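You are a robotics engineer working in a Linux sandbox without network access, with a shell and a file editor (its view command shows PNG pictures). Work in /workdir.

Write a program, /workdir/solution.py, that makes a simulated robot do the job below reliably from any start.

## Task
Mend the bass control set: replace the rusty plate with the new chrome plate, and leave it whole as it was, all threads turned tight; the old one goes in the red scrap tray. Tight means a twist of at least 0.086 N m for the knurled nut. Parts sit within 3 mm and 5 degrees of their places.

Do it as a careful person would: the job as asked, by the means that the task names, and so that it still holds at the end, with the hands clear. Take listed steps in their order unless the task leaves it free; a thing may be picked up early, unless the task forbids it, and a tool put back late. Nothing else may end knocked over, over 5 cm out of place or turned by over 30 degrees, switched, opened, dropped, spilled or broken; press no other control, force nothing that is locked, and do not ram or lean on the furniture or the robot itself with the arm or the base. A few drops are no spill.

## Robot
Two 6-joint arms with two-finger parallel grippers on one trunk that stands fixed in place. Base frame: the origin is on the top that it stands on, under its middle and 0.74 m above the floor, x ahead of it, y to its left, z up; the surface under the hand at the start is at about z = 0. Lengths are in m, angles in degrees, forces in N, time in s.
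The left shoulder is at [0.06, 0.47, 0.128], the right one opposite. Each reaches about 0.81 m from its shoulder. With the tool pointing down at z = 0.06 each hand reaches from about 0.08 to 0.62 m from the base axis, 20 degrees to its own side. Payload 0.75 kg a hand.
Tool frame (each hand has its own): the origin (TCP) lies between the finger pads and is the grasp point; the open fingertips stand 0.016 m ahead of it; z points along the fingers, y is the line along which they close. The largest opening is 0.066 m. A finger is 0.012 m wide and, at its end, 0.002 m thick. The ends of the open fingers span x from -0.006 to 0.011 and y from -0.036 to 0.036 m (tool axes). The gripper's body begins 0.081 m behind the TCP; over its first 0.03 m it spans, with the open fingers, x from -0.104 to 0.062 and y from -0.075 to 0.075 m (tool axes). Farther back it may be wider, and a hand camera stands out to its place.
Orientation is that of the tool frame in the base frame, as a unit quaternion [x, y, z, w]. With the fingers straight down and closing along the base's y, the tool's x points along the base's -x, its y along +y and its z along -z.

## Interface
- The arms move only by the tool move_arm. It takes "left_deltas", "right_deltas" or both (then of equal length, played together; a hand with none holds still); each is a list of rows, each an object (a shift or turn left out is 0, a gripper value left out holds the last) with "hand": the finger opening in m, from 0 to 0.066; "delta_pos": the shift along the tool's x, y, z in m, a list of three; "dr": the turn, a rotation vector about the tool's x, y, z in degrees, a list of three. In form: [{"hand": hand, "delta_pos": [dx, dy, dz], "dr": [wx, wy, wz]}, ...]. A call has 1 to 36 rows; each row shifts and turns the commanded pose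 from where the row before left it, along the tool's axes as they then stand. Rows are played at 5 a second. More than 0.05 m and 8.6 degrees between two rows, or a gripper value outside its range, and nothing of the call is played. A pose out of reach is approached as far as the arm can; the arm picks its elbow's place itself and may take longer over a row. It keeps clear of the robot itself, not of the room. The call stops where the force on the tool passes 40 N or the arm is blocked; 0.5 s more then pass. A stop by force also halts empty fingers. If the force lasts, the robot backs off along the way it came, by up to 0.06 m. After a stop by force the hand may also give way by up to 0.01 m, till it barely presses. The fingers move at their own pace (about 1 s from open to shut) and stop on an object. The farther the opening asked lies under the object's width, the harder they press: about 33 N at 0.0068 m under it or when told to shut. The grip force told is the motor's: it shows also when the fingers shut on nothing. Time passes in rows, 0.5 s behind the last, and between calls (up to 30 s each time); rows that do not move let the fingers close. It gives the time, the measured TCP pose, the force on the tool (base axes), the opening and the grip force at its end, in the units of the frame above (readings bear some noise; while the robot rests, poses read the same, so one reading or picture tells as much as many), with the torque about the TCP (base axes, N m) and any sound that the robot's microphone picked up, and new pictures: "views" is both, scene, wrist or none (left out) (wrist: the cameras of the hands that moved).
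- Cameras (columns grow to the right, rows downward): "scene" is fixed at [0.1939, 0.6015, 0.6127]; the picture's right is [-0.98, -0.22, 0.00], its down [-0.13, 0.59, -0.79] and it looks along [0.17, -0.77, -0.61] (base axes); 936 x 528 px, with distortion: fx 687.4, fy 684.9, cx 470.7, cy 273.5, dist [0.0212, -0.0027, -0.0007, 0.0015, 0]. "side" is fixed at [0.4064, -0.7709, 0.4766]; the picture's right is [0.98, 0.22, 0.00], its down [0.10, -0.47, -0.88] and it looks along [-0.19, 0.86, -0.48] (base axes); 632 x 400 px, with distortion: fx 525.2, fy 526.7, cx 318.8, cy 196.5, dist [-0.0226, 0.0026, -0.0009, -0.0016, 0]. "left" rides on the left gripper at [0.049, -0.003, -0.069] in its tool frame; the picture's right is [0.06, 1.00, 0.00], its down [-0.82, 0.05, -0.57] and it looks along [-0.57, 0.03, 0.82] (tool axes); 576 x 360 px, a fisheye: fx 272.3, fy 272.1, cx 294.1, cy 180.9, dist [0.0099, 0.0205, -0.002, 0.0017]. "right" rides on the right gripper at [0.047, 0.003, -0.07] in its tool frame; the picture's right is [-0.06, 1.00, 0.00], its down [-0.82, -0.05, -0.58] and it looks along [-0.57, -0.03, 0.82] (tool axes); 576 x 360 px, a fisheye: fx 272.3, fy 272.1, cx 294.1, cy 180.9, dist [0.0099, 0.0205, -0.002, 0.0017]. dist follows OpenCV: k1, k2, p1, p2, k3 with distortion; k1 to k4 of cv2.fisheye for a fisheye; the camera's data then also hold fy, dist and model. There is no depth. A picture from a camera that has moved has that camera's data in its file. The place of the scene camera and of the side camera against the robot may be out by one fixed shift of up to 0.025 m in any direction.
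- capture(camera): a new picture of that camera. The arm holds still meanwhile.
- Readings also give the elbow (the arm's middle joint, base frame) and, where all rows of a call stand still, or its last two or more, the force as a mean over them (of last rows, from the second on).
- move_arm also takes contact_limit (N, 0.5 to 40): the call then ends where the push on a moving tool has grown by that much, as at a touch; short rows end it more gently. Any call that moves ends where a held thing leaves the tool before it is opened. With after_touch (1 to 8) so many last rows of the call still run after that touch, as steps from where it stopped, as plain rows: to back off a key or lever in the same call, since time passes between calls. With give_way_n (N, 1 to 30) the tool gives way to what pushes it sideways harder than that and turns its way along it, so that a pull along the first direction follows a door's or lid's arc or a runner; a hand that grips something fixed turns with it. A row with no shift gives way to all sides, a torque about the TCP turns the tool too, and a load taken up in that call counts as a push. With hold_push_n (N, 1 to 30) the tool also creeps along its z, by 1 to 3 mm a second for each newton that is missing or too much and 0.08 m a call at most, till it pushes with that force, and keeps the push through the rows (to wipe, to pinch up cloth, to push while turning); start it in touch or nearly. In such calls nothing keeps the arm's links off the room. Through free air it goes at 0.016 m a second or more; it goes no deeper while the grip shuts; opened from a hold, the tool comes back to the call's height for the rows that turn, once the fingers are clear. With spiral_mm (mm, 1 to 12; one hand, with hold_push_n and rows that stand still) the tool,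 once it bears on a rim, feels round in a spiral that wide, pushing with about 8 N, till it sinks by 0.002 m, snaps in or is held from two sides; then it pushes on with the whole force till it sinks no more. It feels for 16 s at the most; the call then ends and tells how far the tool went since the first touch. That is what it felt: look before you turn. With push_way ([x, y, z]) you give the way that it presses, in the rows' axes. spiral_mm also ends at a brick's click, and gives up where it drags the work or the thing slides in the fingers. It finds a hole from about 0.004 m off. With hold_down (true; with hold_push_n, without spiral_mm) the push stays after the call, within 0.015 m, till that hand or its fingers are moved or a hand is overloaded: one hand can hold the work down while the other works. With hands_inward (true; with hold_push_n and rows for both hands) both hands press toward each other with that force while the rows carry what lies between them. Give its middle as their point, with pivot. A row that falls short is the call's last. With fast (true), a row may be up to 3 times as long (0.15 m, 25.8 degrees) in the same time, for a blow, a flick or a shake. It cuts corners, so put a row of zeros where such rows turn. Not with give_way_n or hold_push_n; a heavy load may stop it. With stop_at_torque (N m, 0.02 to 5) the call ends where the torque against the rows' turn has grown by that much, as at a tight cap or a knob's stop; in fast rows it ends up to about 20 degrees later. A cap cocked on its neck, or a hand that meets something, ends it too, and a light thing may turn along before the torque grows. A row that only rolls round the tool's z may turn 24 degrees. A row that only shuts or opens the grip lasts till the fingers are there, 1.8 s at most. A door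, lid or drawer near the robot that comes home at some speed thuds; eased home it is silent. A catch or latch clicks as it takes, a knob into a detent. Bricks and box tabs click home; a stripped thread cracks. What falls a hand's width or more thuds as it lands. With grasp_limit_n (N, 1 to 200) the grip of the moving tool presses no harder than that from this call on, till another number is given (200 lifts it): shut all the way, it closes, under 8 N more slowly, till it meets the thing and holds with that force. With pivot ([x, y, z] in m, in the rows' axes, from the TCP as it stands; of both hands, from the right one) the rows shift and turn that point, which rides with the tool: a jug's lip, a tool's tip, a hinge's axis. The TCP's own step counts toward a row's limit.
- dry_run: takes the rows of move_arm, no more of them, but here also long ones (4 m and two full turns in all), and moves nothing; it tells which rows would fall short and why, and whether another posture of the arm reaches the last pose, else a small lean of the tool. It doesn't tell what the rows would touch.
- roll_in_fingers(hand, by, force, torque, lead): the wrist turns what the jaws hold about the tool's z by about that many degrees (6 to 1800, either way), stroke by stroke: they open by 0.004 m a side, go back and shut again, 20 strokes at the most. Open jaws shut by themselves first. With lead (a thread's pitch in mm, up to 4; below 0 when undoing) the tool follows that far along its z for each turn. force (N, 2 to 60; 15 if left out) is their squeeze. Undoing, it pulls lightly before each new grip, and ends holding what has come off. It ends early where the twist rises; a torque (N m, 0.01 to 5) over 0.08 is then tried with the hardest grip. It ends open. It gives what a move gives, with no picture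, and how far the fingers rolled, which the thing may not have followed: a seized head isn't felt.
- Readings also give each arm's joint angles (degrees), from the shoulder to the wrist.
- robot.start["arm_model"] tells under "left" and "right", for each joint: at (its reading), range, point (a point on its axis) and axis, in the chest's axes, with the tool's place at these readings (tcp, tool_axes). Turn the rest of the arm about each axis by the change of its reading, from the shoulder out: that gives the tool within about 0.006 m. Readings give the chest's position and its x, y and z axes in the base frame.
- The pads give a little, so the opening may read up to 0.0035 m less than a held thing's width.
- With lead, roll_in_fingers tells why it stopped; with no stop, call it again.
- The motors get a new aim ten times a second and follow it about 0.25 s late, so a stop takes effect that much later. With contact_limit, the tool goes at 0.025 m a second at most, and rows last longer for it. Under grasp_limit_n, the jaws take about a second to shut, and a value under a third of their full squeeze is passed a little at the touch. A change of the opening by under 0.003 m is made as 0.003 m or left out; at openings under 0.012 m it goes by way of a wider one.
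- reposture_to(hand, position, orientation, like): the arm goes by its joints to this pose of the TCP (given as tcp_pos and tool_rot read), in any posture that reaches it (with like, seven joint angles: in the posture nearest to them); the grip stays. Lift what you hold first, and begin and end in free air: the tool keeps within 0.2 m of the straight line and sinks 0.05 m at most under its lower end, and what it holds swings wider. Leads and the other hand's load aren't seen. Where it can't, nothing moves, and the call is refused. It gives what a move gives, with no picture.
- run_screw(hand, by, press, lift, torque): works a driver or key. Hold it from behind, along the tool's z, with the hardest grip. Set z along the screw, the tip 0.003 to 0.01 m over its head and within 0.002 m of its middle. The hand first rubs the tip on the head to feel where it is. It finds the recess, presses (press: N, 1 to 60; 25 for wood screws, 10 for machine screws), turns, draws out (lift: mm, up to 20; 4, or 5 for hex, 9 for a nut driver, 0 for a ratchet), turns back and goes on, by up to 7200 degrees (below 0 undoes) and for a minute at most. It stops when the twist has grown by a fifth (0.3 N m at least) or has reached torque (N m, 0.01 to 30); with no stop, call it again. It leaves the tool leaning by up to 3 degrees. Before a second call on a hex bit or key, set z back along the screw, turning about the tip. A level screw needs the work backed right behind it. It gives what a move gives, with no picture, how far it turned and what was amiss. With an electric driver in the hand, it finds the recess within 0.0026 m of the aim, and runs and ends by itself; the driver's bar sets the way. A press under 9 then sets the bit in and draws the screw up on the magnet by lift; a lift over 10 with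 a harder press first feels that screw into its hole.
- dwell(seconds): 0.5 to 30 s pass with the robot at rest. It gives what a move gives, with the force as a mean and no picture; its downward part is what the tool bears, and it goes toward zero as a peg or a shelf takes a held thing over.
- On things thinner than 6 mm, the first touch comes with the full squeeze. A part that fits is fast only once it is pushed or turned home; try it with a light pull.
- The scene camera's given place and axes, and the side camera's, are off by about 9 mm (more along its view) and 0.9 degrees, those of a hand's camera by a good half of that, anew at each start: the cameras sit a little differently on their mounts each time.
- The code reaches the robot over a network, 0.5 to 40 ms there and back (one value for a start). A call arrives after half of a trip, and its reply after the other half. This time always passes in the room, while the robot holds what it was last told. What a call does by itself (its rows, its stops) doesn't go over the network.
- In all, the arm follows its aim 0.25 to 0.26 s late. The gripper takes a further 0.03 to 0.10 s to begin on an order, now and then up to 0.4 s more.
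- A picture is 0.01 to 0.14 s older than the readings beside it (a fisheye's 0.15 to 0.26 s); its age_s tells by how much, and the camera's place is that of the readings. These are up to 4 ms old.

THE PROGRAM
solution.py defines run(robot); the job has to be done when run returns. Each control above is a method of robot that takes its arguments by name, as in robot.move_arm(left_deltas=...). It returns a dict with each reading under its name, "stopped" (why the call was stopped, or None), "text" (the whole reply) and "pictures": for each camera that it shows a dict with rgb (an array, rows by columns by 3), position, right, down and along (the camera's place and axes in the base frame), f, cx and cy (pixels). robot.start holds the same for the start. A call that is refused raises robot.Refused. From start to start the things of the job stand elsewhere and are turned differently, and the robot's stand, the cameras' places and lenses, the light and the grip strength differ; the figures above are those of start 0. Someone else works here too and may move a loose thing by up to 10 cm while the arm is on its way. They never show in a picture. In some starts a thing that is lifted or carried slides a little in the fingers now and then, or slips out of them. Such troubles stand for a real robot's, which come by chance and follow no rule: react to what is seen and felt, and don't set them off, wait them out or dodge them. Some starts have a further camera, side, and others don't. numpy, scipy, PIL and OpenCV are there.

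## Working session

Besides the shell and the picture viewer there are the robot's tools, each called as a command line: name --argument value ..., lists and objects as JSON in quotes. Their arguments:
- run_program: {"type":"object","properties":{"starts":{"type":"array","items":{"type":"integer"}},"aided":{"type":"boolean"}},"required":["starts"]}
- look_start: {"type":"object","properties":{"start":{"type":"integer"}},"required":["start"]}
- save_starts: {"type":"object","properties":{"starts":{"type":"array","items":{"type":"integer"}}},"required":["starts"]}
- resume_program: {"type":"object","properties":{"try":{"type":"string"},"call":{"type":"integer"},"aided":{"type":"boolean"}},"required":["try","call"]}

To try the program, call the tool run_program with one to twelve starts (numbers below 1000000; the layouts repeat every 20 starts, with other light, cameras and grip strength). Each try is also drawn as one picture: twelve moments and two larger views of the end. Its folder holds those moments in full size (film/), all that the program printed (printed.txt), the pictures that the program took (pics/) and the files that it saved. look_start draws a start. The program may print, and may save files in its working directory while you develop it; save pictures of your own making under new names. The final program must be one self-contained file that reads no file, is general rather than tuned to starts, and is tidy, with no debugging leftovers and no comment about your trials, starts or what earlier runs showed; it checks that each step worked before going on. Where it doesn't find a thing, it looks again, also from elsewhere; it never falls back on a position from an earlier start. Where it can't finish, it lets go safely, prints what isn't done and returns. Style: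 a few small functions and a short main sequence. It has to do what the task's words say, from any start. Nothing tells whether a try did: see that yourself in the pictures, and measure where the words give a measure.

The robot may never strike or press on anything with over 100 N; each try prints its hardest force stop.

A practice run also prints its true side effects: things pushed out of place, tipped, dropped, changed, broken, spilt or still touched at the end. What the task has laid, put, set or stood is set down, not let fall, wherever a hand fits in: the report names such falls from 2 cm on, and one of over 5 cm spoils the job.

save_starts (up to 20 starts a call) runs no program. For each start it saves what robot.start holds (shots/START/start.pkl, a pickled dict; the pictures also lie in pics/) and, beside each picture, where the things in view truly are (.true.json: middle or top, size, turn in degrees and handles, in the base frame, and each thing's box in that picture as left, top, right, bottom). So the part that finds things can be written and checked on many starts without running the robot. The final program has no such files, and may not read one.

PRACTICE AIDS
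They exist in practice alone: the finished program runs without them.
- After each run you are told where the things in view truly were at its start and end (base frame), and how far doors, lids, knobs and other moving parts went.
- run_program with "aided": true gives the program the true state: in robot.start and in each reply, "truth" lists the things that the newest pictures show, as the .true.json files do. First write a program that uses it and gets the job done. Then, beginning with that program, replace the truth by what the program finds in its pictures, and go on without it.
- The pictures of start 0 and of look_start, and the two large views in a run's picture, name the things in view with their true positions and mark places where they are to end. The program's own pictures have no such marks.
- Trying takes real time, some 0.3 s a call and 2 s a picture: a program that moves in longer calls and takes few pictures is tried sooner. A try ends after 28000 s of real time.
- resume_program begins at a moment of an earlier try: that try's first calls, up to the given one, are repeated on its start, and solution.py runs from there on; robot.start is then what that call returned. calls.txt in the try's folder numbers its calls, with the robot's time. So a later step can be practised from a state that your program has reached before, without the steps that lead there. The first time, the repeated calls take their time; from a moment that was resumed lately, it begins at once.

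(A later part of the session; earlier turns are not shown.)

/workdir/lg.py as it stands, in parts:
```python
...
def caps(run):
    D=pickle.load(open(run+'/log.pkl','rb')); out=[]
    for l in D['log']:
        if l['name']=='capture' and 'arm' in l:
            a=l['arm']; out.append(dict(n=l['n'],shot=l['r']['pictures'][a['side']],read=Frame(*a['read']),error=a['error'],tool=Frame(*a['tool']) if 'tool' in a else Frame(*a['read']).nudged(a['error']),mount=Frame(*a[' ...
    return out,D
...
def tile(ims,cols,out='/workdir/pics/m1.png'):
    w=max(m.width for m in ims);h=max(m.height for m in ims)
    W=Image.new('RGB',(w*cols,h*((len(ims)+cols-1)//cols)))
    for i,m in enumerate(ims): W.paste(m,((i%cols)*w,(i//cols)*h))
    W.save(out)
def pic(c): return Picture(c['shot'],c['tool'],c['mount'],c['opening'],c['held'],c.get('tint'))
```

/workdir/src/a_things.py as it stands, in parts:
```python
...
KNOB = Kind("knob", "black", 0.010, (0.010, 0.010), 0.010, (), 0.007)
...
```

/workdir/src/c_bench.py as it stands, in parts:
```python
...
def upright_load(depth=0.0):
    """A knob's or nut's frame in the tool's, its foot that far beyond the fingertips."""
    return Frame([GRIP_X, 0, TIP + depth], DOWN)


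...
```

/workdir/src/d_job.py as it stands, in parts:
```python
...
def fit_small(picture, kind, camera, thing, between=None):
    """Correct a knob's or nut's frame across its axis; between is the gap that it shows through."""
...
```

View /workdir/pics/m1.png

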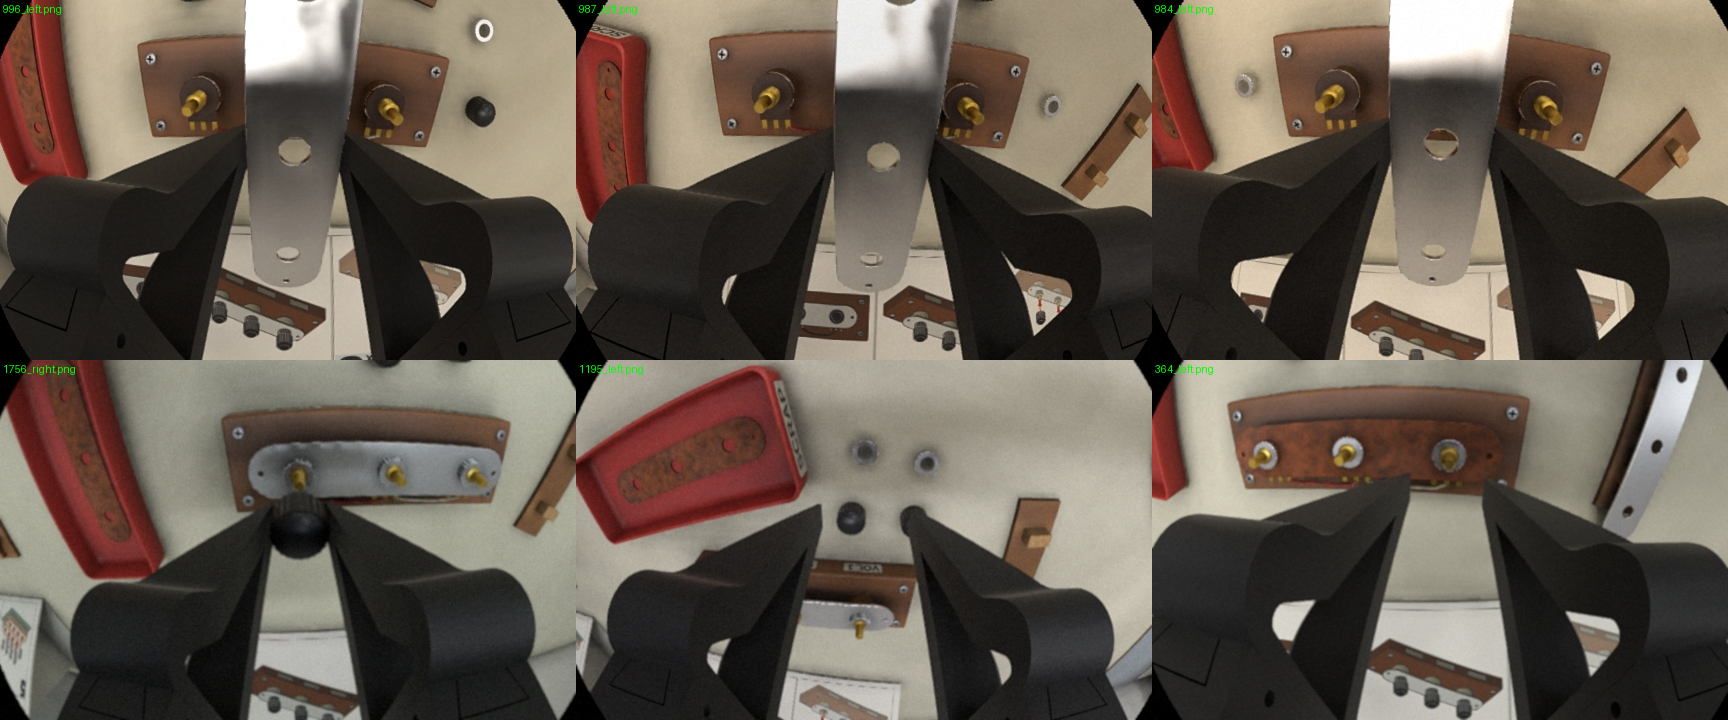

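```bash
cd /workdir && cat t_log.py; python3 t_log.py runs/034_start10 343 368 2>&1 | cut -c1-170; sed -n '24,42p' runs/034_start10/trace.txt | cut -c1-150
```

```text
import sys,pickle,numpy as np
from scipy.spatial.transform import Rotation as Rot
np.set_printoptions(precision=1,suppress=True,linewidth=200)
D=pickle.load(open(sys.argv[1]+'/log.pkl','rb')); a,b=int(sys.argv[2]),int(sys.argv[3])
h='left'
for l in D['log']:
    for s in ('left','right'):
        if s+'_deltas' in l['k']: h=s
    if not a<=l['n']<=b: continue
    r=l['r']
    if l['name']=='dry_run': continue
    if l['name']=='capture': print(l['n'],'capture',l['k']['camera'],l['arm']['error']*[1e3,1e3,1e3,1,1,1] if 'arm' in l else ''); continue
    R=Rot.from_quat(r[h+'_tool_rot']).as_matrix(); rows=l['k'].get(h+'_deltas',[])
    d=R@np.sum([x.get('delta_pos',[0,0,0]) for x in rows]+[[0,0,0]],axis=0); w=R@np.sum([x.get('dr',[0,0,0]) for x in rows]+[[0,0,0]],axis=0)
    print(l['n'],h[0],l['name'][:5],len(rows),'d',d*1000,'w',w if abs(w).max()>0.05 else '','p',np.array(r[h+'_tcp_pos'])*1000,'F',np.array(r.get(h+'_mean force',r[h+'_wrist_force'])),'tz',r[h+'_torque'][2],'o',r[h+'_gripper_width'])
343 l move_ 1 d [ 0.2  0.5 -2.5] w [ 0.  -0.  -0.2] p [358.6   3.3  58. ] F [ 3.8 -6.6  2. ] tz 0.04 o 0.0258
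344 l move_ 1 d [ 0.4  0.2 -2.1] w [-0.   0.  -0.1] p [357.9   4.6  54.3] F [ 4.1 -8.5  1.3] tz 0.08 o 0.0258
345 l move_ 1 d [ 0.8 -0.5 -1.5] w [0.  0.  0.1] p [358.    4.4  54.2] F [-1.1  0.7  0. ] tz 0.08 o 0.0258
346 l move_ 1 d [ 0.7 -0.4 -1.5] w [-0.   0.   0.1] p [358.1   4.4  54.2] F [-4.3  7.   1.1] tz 0.05 o 0.0258
347 l move_ 1 d [ 0.7 -0.4 -1.5] w [ 0.  -0.   0.1] p [358.    4.2  52.9] F [-9.  13.1 -0.3] tz 0.07 o 0.0258
348 l move_ 1 d [ 0.7 -0.3 -1.5] w [0.  0.  0.1] p [358.8   2.5  52.4] F [-9.6 12.4  0.8] tz 0.04 o 0.0259
349 l move_ 1 d [ 0.3  0.7 -1.5] w [0.  0.  0.1] p [358.9   2.5  52.4] F [-6.2  9.8  2.3] tz 0.09 o 0.0259
350 l move_ 1 d [ 0.2  0.7 -1.5] w [-0.   0.   0.1] p [359.    2.1  52.3] F [ 2.8 -6.1  8.3] tz 0.09 o 0.0262
351 l move_ 1 d [0.1 1.  1.5] w  p [359.    2.2  52.4] F [ 3.  -6.6  7.5] tz 0.14 o 0.0262
352 l move_ 1 d [0.1 0.9 1.5] w  p [359.    2.2  52.4] F [  6.1 -10.9   6.1] tz 0.03 o 0.0259
353 l move_ 1 d [0.1 0.9 1.5] w  p [359.    2.3  52.4] F [ 5.5 -9.3  4.6] tz -0.03 o 0.0259
354 l move_ 1 d [0.1 0.8 1.5] w  p [359.    2.4  52.5] F [  7.  -13.2   3.3] tz 0.01 o 0.0258
355 l move_ 1 d [0.1 0.8 1.5] w  p [358.9   2.6  52.6] F [  8.4 -16.4   2.8] tz 0.01 o 0.0254
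356 l move_ 1 d [0.2 0.7 1.5] w  p [358.4   3.5  52.6] F [ 2.7 -7.4 -0.8] tz 0.0 o 0.0256
357 l move_ 1 d [0.5 0.1 1.5] w  p [359.6   5.5  52.7] F [ 5.5 -9.2 -0.9] tz 0.05 o 0.0258
358 l move_ 1 d [-0.2 -1.1  1.5] w  p [359.5   6.   52.7] F [ 5.3 -9.7 -0.1] tz 0.06 o 0.0258
359 l move_ 1 d [-0.2 -1.4  1.5] w  p [358.7   7.5  53.2] F [-3.7  6.6 -2.6] tz -0.03 o 0.0258
360 l move_ 1 d [ 0.3 -1.3  1.3] w  p [359.    7.2  54.5] F [-4.4  7.6 -2.9] tz -0.03 o 0.0258
361 l dwell 0 d [0. 0. 0.] w  p [359.1   7.   54.8] F [-4.5  6.9 -2.7] tz 0.04 o 0.0258
362 l move_ 1 d [-0.8  1.3 -2.5] w [0.3 0.2 0. ] p [359.5   7.5  54.9] F [-0.9 -0.5 -0.4] tz 0.12 o 0.0258
363 l dwell 0 d [0. 0. 0.] w  p [359.7   7.5  54.9] F [-0.  -0.3  0. ] tz 0.08 o 0.0258
364 l move_ 1 d [ 0. -0.  0.] w  p [359.7   7.5  55. ] F [-0.1 -0.3 -0.4] tz 0.1 o 0.0258
365 l move_ 3 d [0. 0. 0.] w  p [359.8   7.5  55. ] F [-0.3 -0.1 -0.1] tz 0.06 o 0.0258
366 l move_ 1 d [0. 0. 0.] w [ 0.  -0.  -0.2] p [359.8   7.5  55. ] F [ 1.7 -1.6 -0.3] tz 0.06 o 0.0258
367 l move_ 1 d [-0.4 -2.3 -0.3] w  p [359.8   7.5  55.3] F [-5.6  9.6 -2.1] tz -0.05 o 0.0258
368 l move_ 3 d [0. 0. 0.] w  p [359.5   3.7  60. ] F [-2.8  3.5  1.6] tz 0.08 o 0.0058
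  64 >> take_off knob-98.4
  66   >> pull_knob knob-98.4
  67     >> approach
  71       fit_base [53 21 24] d [ 0.1 -0.5 -0.6 -0.5  0.4  0.6]
  71       correct r [ 0.1 -0.5 -0.7 -0.9 -3.3  0.   5.4]
  84     glide True miss [-0.6  0.   0.1 -0.1  0.   0. ] r tip [366.1 -98.4  46.1] F [1. 1. 4.] w 34.2
  89     grasp True r tip [367.2 -98.7  44.2] F [2. 3. 1.] w 18.9
  91     [move_arm] heard: pop
  99     glide True miss [-0.2 -0.9 -0.4 -0.8  0.9  0.1] r tip [366.8 -99.8  59.8] F [-1. -2. -5.] w 18.9
  99   >> park knob-98.4
 125     glide True miss [-0.1  0.3 -0.6  0.5 -0.2 -0.2] r tip [302.6 -96.6   6.4] F [1. 1. 3.] w 18.1
 132     glide False miss [-0.1  0.6  5.6  0.3 -0.2  0. ] r tip [302.6 -96.4   0.6] F [ 2.  2. 11.] w 18.1
 132     touch -1.4
 146     glide True miss [-0.4 -0.1 -0.8 -0.8  0.7  0.2] r tip [304.1 -94.5  20.4] F [-0.  0. -5.] w 34.1
 147     >> hover
 151       find knob r30 [303.4 -94.    0. ] [ 0.   0.  -1.2] d [0.8 2.4] s 0.89
 151 >> take_off knob-46.4
 151   >> pull_knob knob-46.4
 152     >> approach
```

```bash
cd /workdir && python3 t_log.py runs/034_start10 98 112 2>&1 | cut -c1-150; cat > t_knobv.py <<'EOF'
from lg import *
ims=[]
for run in ('034_start10','024_start1','034_start13'):
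    C,D=caps('runs/'+run)
    for c in C:
        if abs(c['held'][0]-0.01)<1e-6 and c['n']<330:
            p=pic(c); load=upright_load(0.002); H,q=fit_small(p,KNOB,p.mount,load,between=c['opening'])
            print(run,c['n'],c['opening'],(H.position*1e3).round(1),round(q,2))
            ims.append(Image.fromarray(np.uint8(255*(c['shot']['rgb']/255.)**0.55)).crop((230,110,360,220)).resize((520,440),Image.BICUBIC))
tile(ims,3)
EOF
python3 t_knobv.py; for f in runs/034*/trace.txt; do grep -A9 "undo_nut\|tighten_nut" $f | grep " touch " | awk '{printf "%s ",$3}'; echo; done
```

```text
98 r move_ 1 d [0.7 1.1 2.5] w  p [369.9 -99.2  76. ] F [-2.4 -1.3 -5.2] tz 0.09 o 0.0189
99 r move_ 1 d [0.2 0.6 1. ] w  p [370.  -99.2  76.5] F [-1.4 -1.5 -5.2] tz 0.07 o 0.0189
101 r move_ 3 d [ 0.9  0.7 38.2] w  p [371.4 -98.5 112.4] F [ 0.3  0.2 -6.3] tz 0.1 o 0.0189
102 r move_ 3 d [-69.   -0.9 -13.6] w [-0.5  0.4  0.7] p [306.2 -98.8 106.2] F [ 7.5 10.   0.4] tz 0.13 o 0.0189
103 r move_ 3 d [  0.  -0. -12.] w  p [306.3 -99.3  99.5] F [4.1 4.8 2.4] tz 0.08 o 0.0181
104 r dwell 0 d [0. 0. 0.] w  p [306.2 -99.4  99.3] F [3.1 3.5 1.5] tz 0.08 o 0.0181
105 capture right [ 0.1 -0.5 -0.7 -0.9 -3.3  0. ]
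106 r move_ 1 d [-0.6  2.8 -3. ] w [ 0.4 -0.1 -0.1] p [307.  -97.3  99.3] F [1.5 1.3 2. ] tz 0.13 o 0.0181
107 r move_ 1 d [-0.8  0.5 -5. ] w [ 0.   0.  -0.1] p [307.  -95.2  95.3] F [1.3 1.1 2.9] tz 0.11 o 0.0181
108 r move_ 1 d [-0.8 -0.8 -5. ] w [ 0.   0.  -0.1] p [306.5 -95.6  91.4] F [2.  1.2 3.7] tz 0.14 o 0.0181
109 r move_ 1 d [-0.5 -0.6 -5. ] w [-0.  -0.   0.1] p [305.7 -96.6  86.3] F [1.  0.2 4.3] tz 0.1 o 0.0181
110 r move_ 1 d [-0.  0. -5.] w [-0.  -0.   0.2] p [305.1 -97.1  81.3] F [1.2 1.4 3.9] tz -0.07 o 0.0181
111 r move_ 1 d [ 0.4  0.3 -5. ] w [-0.  -0.   0.2] p [305.5 -96.3  76.5] F [1.2 1.5 3.7] tz -0.09 o 0.0181
112 r move_ 1 d [ 0.1 -0.2 -5. ] w [-0.  -0.   0.2] p [305.7 -96.2  71. ] F [0.5 1.9 4.2] tz -0.09 o 0.0181
034_start10 105 0.0181 [ 2.5 -0.6 18. ] 0.82
034_start10 189 0.0189 [ 2.  -0.3 18. ] 0.44
034_start10 276 0.0189 [ 2.4  0.1 18. ] 0.81
024_start1 107 0.0189 [ 3.1 -0.4 18. ] 0.87
024_start1 197 0.0181 [ 0.8  0.3 18. ] 1.0
024_start1 281 0.0189 [ 2.4  0.1 18. ] 0.96
034_start13 107 0.0188 [ 2. -0. 18.] 0.79
034_start13 196 0.0188 [ 2.   0.1 18. ] 0.96
034_start13 281 0.0188 [ 2.9 -0.  18. ] 0.92
1.4 
0.5 0.0 0.4 0.4 0.2 0.1 
0.2 0.1 -0.5 0.5 0.1 0.3 
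0.8 0.1 0.4 
0.4 0.0 0.6 
0.8 -0.2 0.0 
1.1 0.7 1.2 0.6 0.7 1.1 
1.4 0.4 0.9 1.7 
```

View /workdir/pics/m1.png

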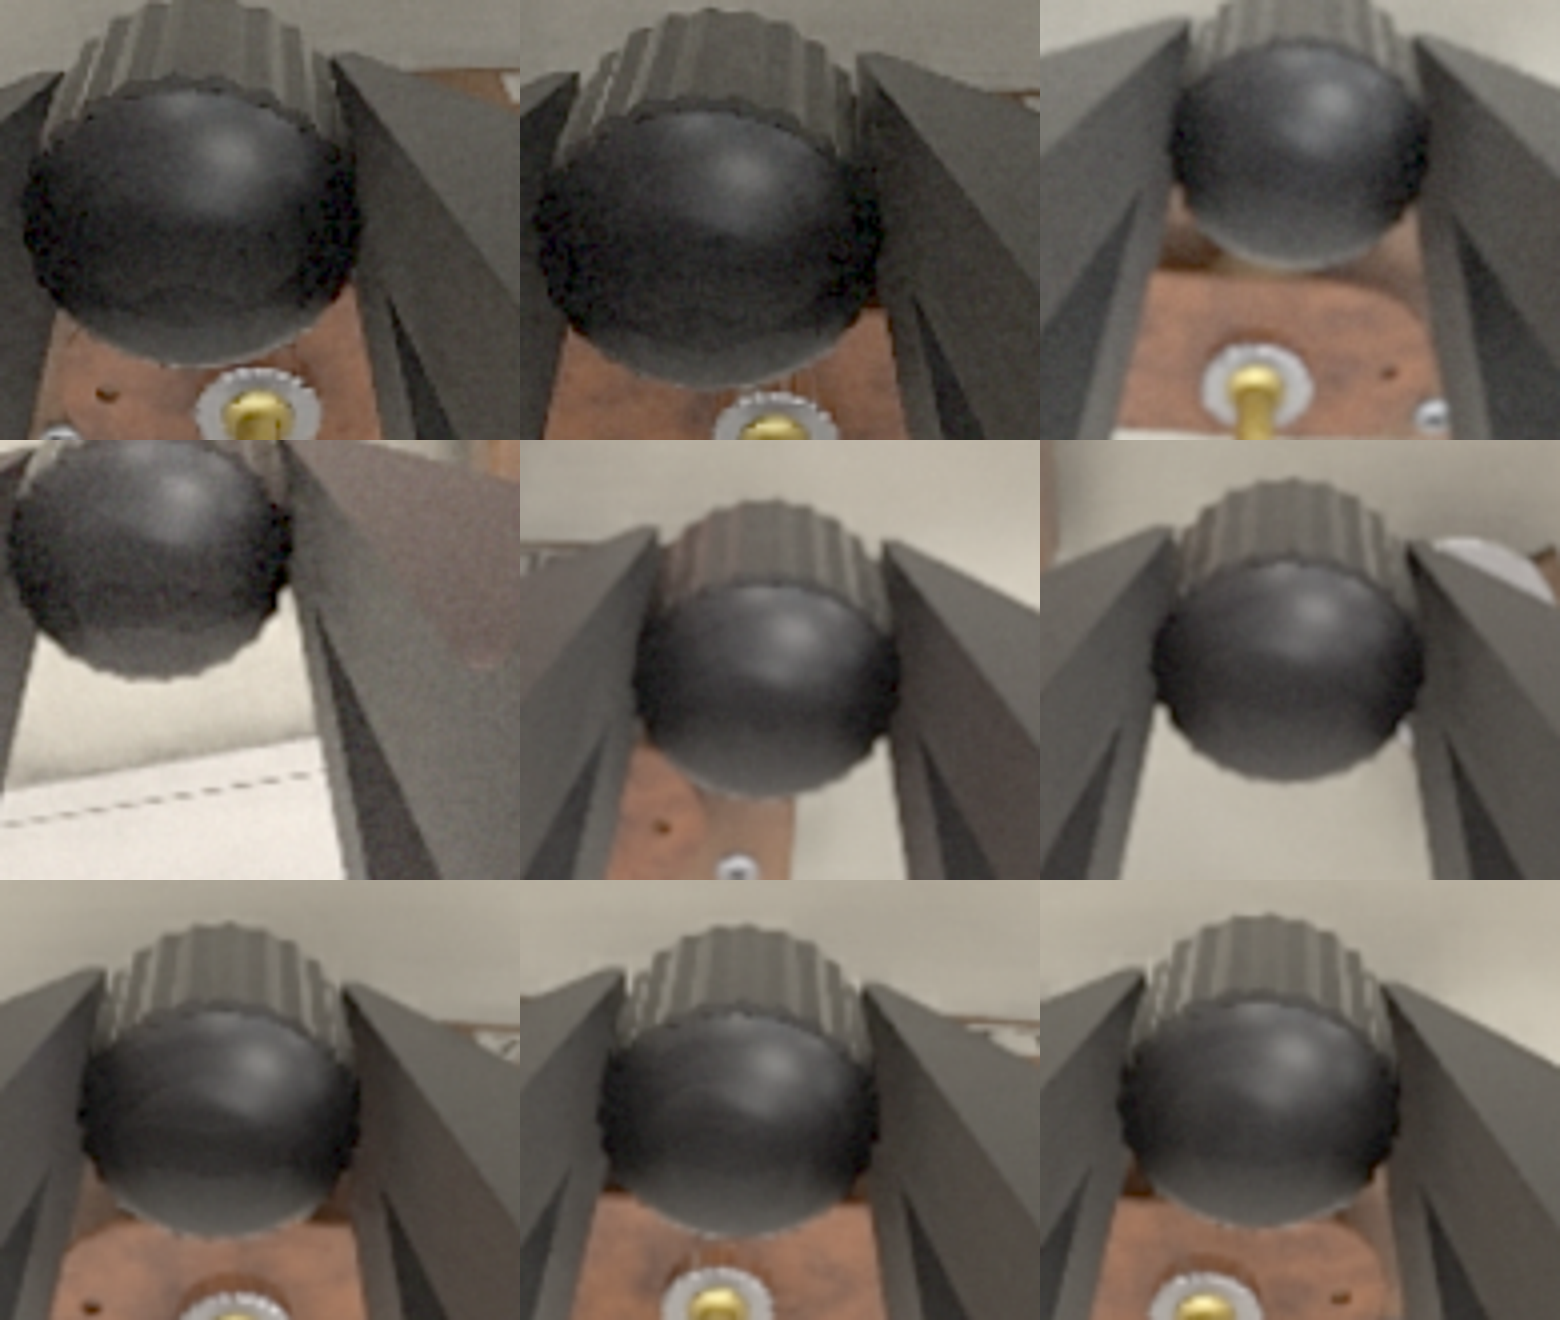

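```bash
cd /workdir && ls && wc -l src/*.py && cat src/a_geom.py
```

```text
__pycache__
blk.pkl
corr.pkl
exp
lg.py
mk.sh
mont.py
mounts.pkl
pics
plot.py
runs
shots
solution.py
src
start0
stash_bare.pkl
stash_chrome.pkl
stash_down.pkl
stash_hover.pkl
stash_nut.pkl
stash_nutoff.pkl
stash_seat.pkl
t_age.py
t_axis.py
t_bias.py
t_blk0.py
t_cams.py
t_col.py
t_err.py
t_errs.py
t_fing0.py
t_fing1.py
t_fr.py
t_fr2.py
t_fr3.py
t_gl.py
t_held.py
t_knob.py
t_knobv.py
t_kp.py
t_list.py
t_log.py
t_nut.py
t_nutv.py
t_plate.py
t_ring.py
t_rusty.py
t_seat.py
t_stat.py
t_sv.py
t_trk.py
vis0.py
  327 src/a_geom.py
   91 src/a_things.py
  256 src/b_arm.py
  177 src/c_bench.py
  351 src/d_job.py
 1202 total
"""Mend the bass control set: swap its rusty plate for the chrome one.

Every fine move is guided by a hand camera. The camera is first placed against the fingers that it
sees; the wooden base of the set, which is screwed to the table, then tells where the hand truly is.
"""
from collections import namedtuple

import cv2
import numpy as np
from scipy.ndimage import gaussian_filter, gaussian_filter1d, map_coordinates
from scipy.spatial.transform import Rotation

MM = 0.001
UP = np.array([0.0, 0.0, 1.0])
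DOWN = np.diag([-1.0, 1.0, -1.0])
TIP = 0.016               # from the TCP to the fingertips
GRIP_X = 0.003            # where along the tool's x a part is held

# Sizes of the set. Heights are above the table; the base's frame has y along the row of pots.
BASE_HALF = np.array([0.032, 0.0953])
BASE_TOP = 0.0178
SCREWS = np.array([[x, y, 0.021] for x in (-0.0222, 0.0222) for y in (-0.0855, 0.0855)])
POT_PITCH = 0.052
PLATE_HALF = np.array([0.016, 0.080])
PLATE_TOP = 0.036
THREAD_TOP = 0.041        # of a nut's foot, where its thread takes
THREAD_TURN = 2250        # degrees from there to the plate
KNOB_FOOT = 0.044
KNOB_TOP = 0.062

# Edges of the finger on the +y side, from its inner face: outer ridge, tip, far side of the pad.
FINGER = MM * np.array([[[4.9, 1.97, 16], [12.56, 18.48, -22]],
                        [[4.9, 0, 16], [-4.9, 0, 16]],
                        [[-4.9, -0.05, 16], [-28.95, 6.71, -50]]])
PAD_X = 0.0037


class Trouble(Exception):
    """A step did not work."""


class Dropped(Trouble):
    """What the hand carried has left it."""


# ---------------------------------------------------------------- geometry

def turn(vector):
    """Rotation matrix of a rotation vector in degrees."""
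    return Rotation.from_rotvec(np.asarray(vector, float), degrees=True).as_matrix()


def turn_vector(matrix):
    return Rotation.from_matrix(matrix).as_rotvec(degrees=True)


def yawed(angle):
    return turn(angle * UP)


def wrapped(angle):
    return (angle + 180) % 360 - 180


def norm(vectors):
    return np.linalg.norm(vectors, axis=-1)


def grid(*ranges):
    return np.stack(np.meshgrid(*ranges), -1).reshape(-1, len(ranges))


class Frame:
    """A place and three axes."""

    def __init__(self, position, axes):
        self.position, self.axes = np.array(position, float), np.array(axes, float)

    @property
    def yaw(self):
        """How far its y is turned from the y of the outer frame, seen from above."""
        return np.degrees(np.arctan2(-self.axes[0, 1], self.axes[1, 1]))

    def outer(self, points):
        return np.asarray(points) @ self.axes.T + self.position

    def inner(self, points):
        return (np.asarray(points) - self.position) @ self.axes

    def __matmul__(self, other):
        return Frame(self.outer(other.position), self.axes @ other.axes)

    def inverse(self):
        return Frame(-self.position @ self.axes, self.axes.T)

    def nudged(self, change):
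        """Shifted by change[:3] and turned about its own origin by change[3:], in the outer axes."""
        return Frame(self.position + change[:3], turn(change[3:]) @ self.axes)

    def beyond(self, other):
        """The change that nudges another frame to this one."""
        return np.r_[self.position - other.position, turn_vector(self.axes @ other.axes.T)]


def raised(frame, height):
    return Frame(frame.position + height * UP, frame.axes)


def spun(frame, angle):
    """The frame turned about its own z."""
    return Frame(frame.position, frame.axes @ yawed(angle))


def levelled(frame, z):
    """The frame set flat at height z."""
    return Frame(np.r_[frame.position[:2], z], yawed(frame.yaw))


def outline(points, along, out):
    """Edge samples, each with a neighbour along the edge and one on its brighter side."""
    points = np.asarray(points, float)
    return np.stack([points, points + 1e-5 * np.asarray(along), points + 1e-5 * np.asarray(out)])


def line(start, end, out, count, span=(0.04, 0.96)):
    start, end = np.asarray(start, float), np.asarray(end, float)
    return outline(start + np.linspace(*span, count)[:, None] * (end - start), end - start, out)


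def arc(centre, radius, count, middle=0.0, width=360.0, out=1):
    angles = np.radians(middle + width * ((np.arange(count) + 0.5) / count - 0.5))
    spokes = np.c_[np.cos(angles), np.sin(angles), np.zeros(count)]
    return outline(np.asarray(centre) + radius * spokes, np.cross(UP, spokes), out * spokes)


def joined(outlines):
    return np.concatenate(outlines, axis=1)


# ---------------------------------------------------------------- pictures

def sample(image, pixels):
    return map_coordinates(image, [pixels[..., 1], pixels[..., 0]], order=1, mode="nearest")


class Picture:
    """A hand camera's picture, its colours divided by those of the table, and sorted into layers.

    tool is where the hand was, mount the camera's frame in it, held the half size of what it carried.
    """

    def __init__(self, shot, tool, mount, opening, held, tint=None):
        self.tool, self.mount, self.opening, self.held = tool, mount, opening, held
        self.focal = np.array([shot["f"], shot["fy"]])
        self.centre = np.array([shot["cx"], shot["cy"]])
        self.series = np.r_[shot["dist"][::-1], 1.0]
        rgb = shot["rgb"].astype(np.float32)
        self.size = np.array(rgb.shape[1::-1])
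        some = rgb[::4, ::4].reshape(-1, 3)
        bright = some[some[:, 1] > 0.7 * np.percentile(some[:, 1], 90)]
        self.tint = np.median(bright / bright[:, 1:2], axis=0) if tint is None else tint
        rgb /= self.tint * np.median(bright[:, 1])
        self.grey = gaussian_filter(rgb[..., 1:].mean(axis=2), 0.4)
        sharp = gaussian_filter(rgb, (0.6, 0.6, 0)) + 0.03
        self.light = np.log(sharp[..., 0] + 0.05)
        self.blue = np.clip(np.log(sharp[..., 2] / sharp[..., 0]) / 0.16, -1.5, 1.2)
        self.metal = np.clip(2.5 * self.blue - 0.5, 0, 1)
        bluer = np.float32(self.blue + 0.5 - cv2.medianBlur(np.uint8(100 * np.clip(self.blue + 0.5, 0, 2)), 91) / 100)
        peak = np.maximum(cv2.dilate(cv2.blur(bluer, (2, 2)), np.ones((15, 15))), 0.5)
        self.ring = np.clip(3 * bluer / peak - 0.65, 0, 1)
        red, green, blue = np.moveaxis(gaussian_filter(rgb, (1, 1, 0)) + 0.01, 2, 0)
        self.red = np.float32((red > 1.85 * green) & (blue > 0.88 * green) & (red > 0.2))
        self.wood = np.float32((red > 1.14 * green) & (red > 1.2 * blue) & (red > 0.14)) * (1 - self.red)
        self.black = np.float32((green < 0.33) & (red < 1.14 * green))
        self.table = np.float32((green > 0.35) & (abs(gaussian_filter(self.blue, 1.5) + 0.2) < 0.45))

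    def project(self, points):
        """Pixels of points given in the camera's frame."""
        radius = np.hypot(points[..., 0], points[..., 1]) + 1e-12
        angle = np.arctan2(radius, points[..., 2])
        scale = angle * np.polyval(self.series, angle ** 2) / radius
        return points[..., :2] * scale[..., None] * self.focal + self.centre

    def shows(self, pixels, margin=4):
        inside = ((pixels > margin) & (pixels < self.size - 1 - margin)).all(axis=-1)
        return inside & (norm(pixels - self.centre) < 1.07 * self.focal[0] - margin)

    def clear(self, points):
        """Which points, given in the tool's frame, neither the fingers nor their load hide."""
        eye = self.mount.position
        x, y, _ = np.moveaxis(eye + (points - eye) * (TIP - eye[2]) / np.maximum(points[..., 2:] - eye[2], 1e-3), -1, 0)
        outward = abs(y) - self.opening / 2
        behind_finger = (outward > -0.0015) & (x < np.maximum(0.011 - 0.2 * outward, -0.002))
        behind_load = (x < GRIP_X + 1.3 * self.held[1]) & (abs(y) < 1.15 * self.held[0])
        return ~behind_finger & ~behind_load


def edge_normals(pixels):
    along, out = pixels[1] - pixels[0], pixels[2] - pixels[0]
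    normals = np.c_[-along[:, 1], along[:, 0]] / (norm(along)[:, None] + 1e-30)
    return normals * np.sign((normals * out).sum(axis=1))[:, None]


def find_edges(image, pixels, normals, reach):
    """The steepest rise within reach along each normal: its pixel and its height."""
    steps = np.arange(-reach - 2, reach + 2.01, 0.25)
    profile = sample(image, pixels[:, None] + steps[:, None] * normals[:, None])
    rise = 8 * gaussian_filter1d(profile, 2.5, axis=1, order=1, mode="nearest")
    best = 8 + rise[:, 8:-8].argmax(axis=1)
    before, peak, after = (rise[np.arange(len(best)), best + k] for k in (-1, 0, 1))
    fine = np.clip(0.5 * (before - after) / (before - 2 * peak + after - 1e-9), -1, 1)
    is_peak = (peak >= before) & (peak >= after)
    return pixels + (steps[best] + 0.25 * fine)[:, None] * normals, peak * is_peak


def fit_edges(draw, detect, start, spread, reaches):
    """Fit a model's numbers so that its outline lies on the edges of a picture.

    draw(numbers) gives the outline's pixels, detect(pixels, normals, reach) the edges found there and
    which of them count; spread is how far from zero each number is expected to lie.
    Returns the numbers and which samples ended on an edge.
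    """
    numbers, spread = np.array(start, float), np.asarray(spread, float)
    for reach in reaches:
        pixels = draw(numbers)
        normals = edge_normals(pixels)
        found, good = detect(pixels[0], normals, reach)
        slopes = np.stack([((draw(numbers + step)[0] - pixels[0]) * normals).sum(axis=1)
                           for step in np.diag(1e-3 * spread)], axis=1) / 1e-3
        misses = ((found - pixels[0]) * normals).sum(axis=1)
        change = np.zeros(len(numbers))
        for scale in reach * np.array([1.0, 0.6, 0.4, 0.25, 0.25, 0.25]):
            weights = good / (1 + ((misses - slopes @ change) / scale) ** 2) ** 2 / max(0.25 * reach, 0.6) ** 2
            change = np.linalg.solve(slopes.T @ (weights[:, None] * slopes) + np.eye(len(numbers)),
                                     slopes.T @ (weights * misses) - numbers / spread)
        numbers = numbers + change * spread
    return numbers, good & (abs(misses - slopes @ change) < 0.8)


def finger_outline(opening):
    one = joined([line(*FINGER[0], (1, 1, 1), 14, (0.06, 0.8)), line(*FINGER[1], (0, -1, 0.3), 6, (0.2, 0.8)),
                  line(*FINGER[2], (-0.3, -1, 0), 18, (0.04, 0.8))]) + [PAD_X, opening / 2, 0]
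    return joined([one, one * [1, -1, 1]])


def fit_mount(mount, pictures):
    """The camera's frame in the tool's, from pictures of the fingers; and the share of edges met."""
    edges = [finger_outline(picture.opening) for picture in pictures]
    shifts = grid(*3 * [np.arange(-18, 18.1, 1.5) * MM])
    scores = 0
    for picture, edge in zip(pictures, edges):
        edge = edge[:, edge[0, :, 2] > 0]
        dark = gaussian_filter((picture.grey < 0.4).astype(float), 2.5)
        normals = edge_normals(picture.project(mount.inner(edge)))
        pixels = picture.project(mount.inner(edge[0] - shifts[:, None]))
        scores = scores + (sample(dark, pixels - 4 * normals) - sample(dark, pixels + 4 * normals)).mean(axis=1)

    def draw(change):
        return joined([picture.project(mount.nudged(change).inner(edge)) for picture, edge in zip(pictures, edges)])

    def detect(pixels, normals, reach):
        parts = zip(pictures, np.split(pixels, len(pictures)), np.split(normals, len(pictures)))
        found, rise = map(np.concatenate, zip(*(find_edges(picture.grey, p, n, reach) for picture, p, n in parts)))
        return found, (rise > 0.1) & pictures[0].shows(found)

    change, met = fit_edges(draw, detect, np.r_[shifts[scores.argmax()], 0, 0, 0], 3 * [0.008] + 3 * [0.45],
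                            (16, 10, 6, 3, 2, 2))
    return mount.nudged(change), met.mean()


def base_outline(eye):
    """What a camera at eye, in the base's frame, sees of its edges and screws; and which are screws."""
    (x, y), rims = BASE_HALF, []
    for side in (-1, 1):
        z = 0 if side * eye[0] > x else BASE_TOP
        long_edge = line([side * x, -y, z], [side * x, y, z], (side, 0, 0), 48)
        beside_label = (abs((long_edge[0, :, 1] / POT_PITCH + 0.5) % 1 - 0.5) > 0.36) | (abs(long_edge[0, :, 1]) > 0.072)
        rims.append(long_edge[:, beside_label | (side > 0)])
        z = 0 if side * eye[1] > y else BASE_TOP
        rims.append(line([-x, side * y, z], [x, side * y, z], (0, side, 0), 16, (0.07, 0.93)))
    rims = joined(rims)
    edges = joined([rims] + [arc(screw, 0.0035, 12, out=-1) for screw in SCREWS])
    sight = eye - edges[0]
    hidden = np.zeros(edges.shape[1], bool)
    for z in np.linspace(PLATE_TOP - 0.002, KNOB_TOP, 6):
        at = edges[0] + sight * ((z - edges[0, :, 2]) / sight[:, 2])[:, None]
        if z < PLATE_TOP:
            nearest, radius = np.clip(at[:, 1], -0.064, 0.064), PLATE_HALF[0]
        else:
            nearest, radius = POT_PITCH * np.clip(np.round(at[:, 1] / POT_PITCH), -1, 1), 0.010
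        hidden |= np.hypot(at[:, 0], at[:, 1] - nearest) < radius + 0.0015
    return edges[:, ~hidden], (np.arange(len(hidden)) >= rims.shape[1])[~hidden]


def fit_base(picture, base, shift, tilt):
    """Correct a picture's tool frame, which is good to about shift (m) and tilt (degrees).

    Returns the frame and how many samples met the long edges, the ends and the screws.
    """
    tool, mount = base.inverse() @ picture.tool, picture.mount
    camera = tool @ mount
    edges, screw = base_outline(camera.position)
    wide = 3 * shift + 3 * np.radians(tilt) * tool.position[2]
    start = np.zeros(6)
    if wide > 0.004:
        steps = np.linspace(-wide, wide, 25)
        shifts = grid(steps, steps, np.linspace(-2 * shift, 2 * shift, 7))
        rims = edges[:, ~screw]
        normals = edge_normals(picture.project(camera.inner(rims)))
        pixels = picture.project(camera.inner(rims[0] - shifts[:, None]))
        wood = gaussian_filter(picture.wood, 1.2)
        scores = sample(wood, pixels - 3 * normals) * np.clip(sample(picture.grey, pixels + 3 * normals), 0, 0.7)
        start[:3] = shifts[(scores * (1 - sample(wood, pixels + 3 * normals))).sum(axis=1).argmax()]

    def detect(pixels, normals, reach):
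        found, rise = find_edges(picture.grey, pixels, normals, reach)
        on_wood = sample(picture.wood, found - 2.5 * normals) > 0.5
        seen = picture.shows(found) & picture.clear(tool.nudged(change).inner(edges[0]))
        return found, (rise > 0.07) & on_wood & seen & ((reach < 5) | ~screw)

    change = start
    for reaches in ((8, 6, 4), (4, 3, 2, 2)):
        edges, screw = base_outline((tool.nudged(change) @ mount).position)
        change, met = fit_edges(lambda c: picture.project((tool.nudged(c) @ mount).inner(edges)), detect, change,
                                3 * [shift] + 3 * [tilt], reaches)
    end = abs(edges[0, :, 1]) > BASE_HALF[1] - 1e-4
    return base @ tool.nudged(change), np.array([(met & ~screw & ~end).sum(), (met & end).sum(), (met & screw).sum()])
```

```bash
cd /workdir && cat src/a_things.py
```

```text
# ---------------------------------------------------------------- loose things

# How a thing looks from above: the picture layer that it shows in, the height of that face, its half
# size, the radius of its corners, its holes along y, and the width of the border that differs from it.
Kind = namedtuple("Kind", "name layer height half corner holes border")
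BASE = Kind("control set", "wood", 0.015, BASE_HALF, 0.003, (), 0.015)
TRAY = Kind("scrap tray", "red", 0.024, (0.0425, 0.105), 0.012, (), 0.015)
RUSTY = Kind("rusty plate", "wood", 0.002, PLATE_HALF, 0.016, (), 0.008)
CHROME = Kind("chrome plate", "metal", 0.020, PLATE_HALF, 0.016, (-POT_PITCH, 0, POT_PITCH), 0.012)
NUT = Kind("nut", "ring", 0.006, (0.0083, 0.0083), 0.0083, (0,), 0.004)
KNOB = Kind("knob", "black", 0.010, (0.010, 0.010), 0.010, (), 0.007)


def plan_view(pictures, layer, points):
    """Per point: 1 where the last picture that sees it shows the layer, -1 where not, 0 if none sees it."""
    field = 0
    for picture in pictures:
        local = picture.tool.inner(points)
        pixels = picture.project(picture.mount.inner(local))
        seen = picture.shows(pixels) & picture.clear(local)
        field = np.where(seen, 2 * sample(getattr(picture, layer), pixels) - 1, field)
    return np.float32(field)


def outside(kind, points):
    """How far points in a thing's own frame lie outside its outline, seen from above."""
    beyond = abs(points[..., :2]) - kind.half + kind.corner
    return norm(np.maximum(beyond, 0)) + np.minimum(beyond.max(axis=-1), 0) - kind.corner


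def find(pictures, kind, near, radius, avoid=()):
    """The best match of a kind within radius of a frame: its own frame on the table, and a score up to 1."""
    cell = 0.0008 if kind.half[1] < 0.02 else 0.002
    reach = int((norm(kind.half) + kind.border) / cell) + 1
    steps = cell * np.arange(-reach - int(radius / cell), reach + int(radius / cell) + 1)
    points = grid(steps + near.position[0], steps + near.position[1], [kind.height]).reshape(len(steps), -1, 3)
    field = plan_view(pictures, kind.layer, points)
    seen, least_seen = np.float32(field != 0), 0.3 if np.any(pictures[0].held) else 0.7
    pale, around = np.float32(plan_view(pictures, "metal", points) > 0), 2 * (int(0.1 / cell),)
    on_leaflet = cv2.blur(pale, around) > 0.55 * cv2.blur(seen, around)
    allowed = (norm(points[..., :2] - near.position[:2]) <= radius) & ~on_leaflet
    for place in avoid:
        allowed &= norm(points[..., :2] - place.position[:2]) > 0.012
    steps = cell * np.arange(-reach, reach + 1)
    best = near, -1
    for yaw in near.yaw + (np.arange(-90, 90, 3) if kind.half[0] != kind.half[1] else np.zeros(1)):
        local = grid(steps, steps, [0]).reshape(len(steps), -1, 3) @ yawed(yaw)
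        distance = outside(kind, local)
        to_hole = np.min([norm(local - [0, y, 0]) for y in kind.holes] + [np.ones_like(distance)], axis=0)
        zones = [(1, (distance < 0) & (to_hole > 0.0052)), (-1, (distance > cell) & (distance < kind.border)),
                 (-1, to_hole < 0.004)]
        shares = [(sign, zone / zone.sum()) for sign, zone in zones if zone.any()]
        means = [sign * cv2.filter2D(field, -1, share) / np.maximum(cv2.filter2D(seen, -1, share), least_seen)
                 for sign, share in shares]
        scores = np.where(allowed, (np.min(means, axis=0) + np.mean(means[:2], axis=0)) / 2, -1)
        if scores.max() > best[1]:
            best = Frame(points.reshape(-1, 3)[scores.argmax()] * [1, 1, 0], yawed(yaw)), scores.max()
    return best


def knob_outline(eye):
    """The foot of a knob on the side of a camera at eye, and the rim of its dome on the other."""
    bearing = np.degrees(np.arctan2(eye[1], eye[0]))
    return joined([arc([0, 0, 0], 0.0098, 14, bearing, 100), arc([0, 0, 0.0135], 0.0098, 22, bearing + 180, 160)])


def nut_outline():
    return joined([arc([0, 0, 0.006], 0.0083, 24, out=-1), arc([0, 0, 0.006], 0.005, 24)])


def plate_outline(holes=(-1, 0, 1)):
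    x, y = PLATE_HALF[0], PLATE_HALF[1] - PLATE_HALF[0]
    sides = [line([side * x, -y, 0.002], [side * x, y, 0.002], (-side, 0, 0), 24) for side in (-1, 1)]
    ends = [arc([0, side * y, 0.002], x, 10, 90 * side, 180, -1) for side in (-1, 1)]
    return joined(sides + ends + [arc([0, k * POT_PITCH, 0.002], 0.0048, 16) for k in holes])


def fit_outline(picture, layer, camera, thing, edges, spread, reaches=(8, 5, 3, 2, 2)):
    """Correct a thing's frame by its outline. Returns it and the share of the visible samples met."""
    def draw(change):
        pixels = picture.project(camera.inner(thing.nudged(change[:6]).outer(edges)))
        return pixels + change[6] * edge_normals(pixels)

    def detect(pixels, normals, reach):
        found, rise = find_edges(layer, pixels, normals, reach)
        return found, (rise > 0.18) & picture.shows(found)

    change, met = fit_edges(draw, detect, np.zeros(7), np.r_[spread, 0.5], reaches)
    return thing.nudged(change[:6]), met.sum() / max(picture.shows(draw(change)[0]).sum(), 1)
```

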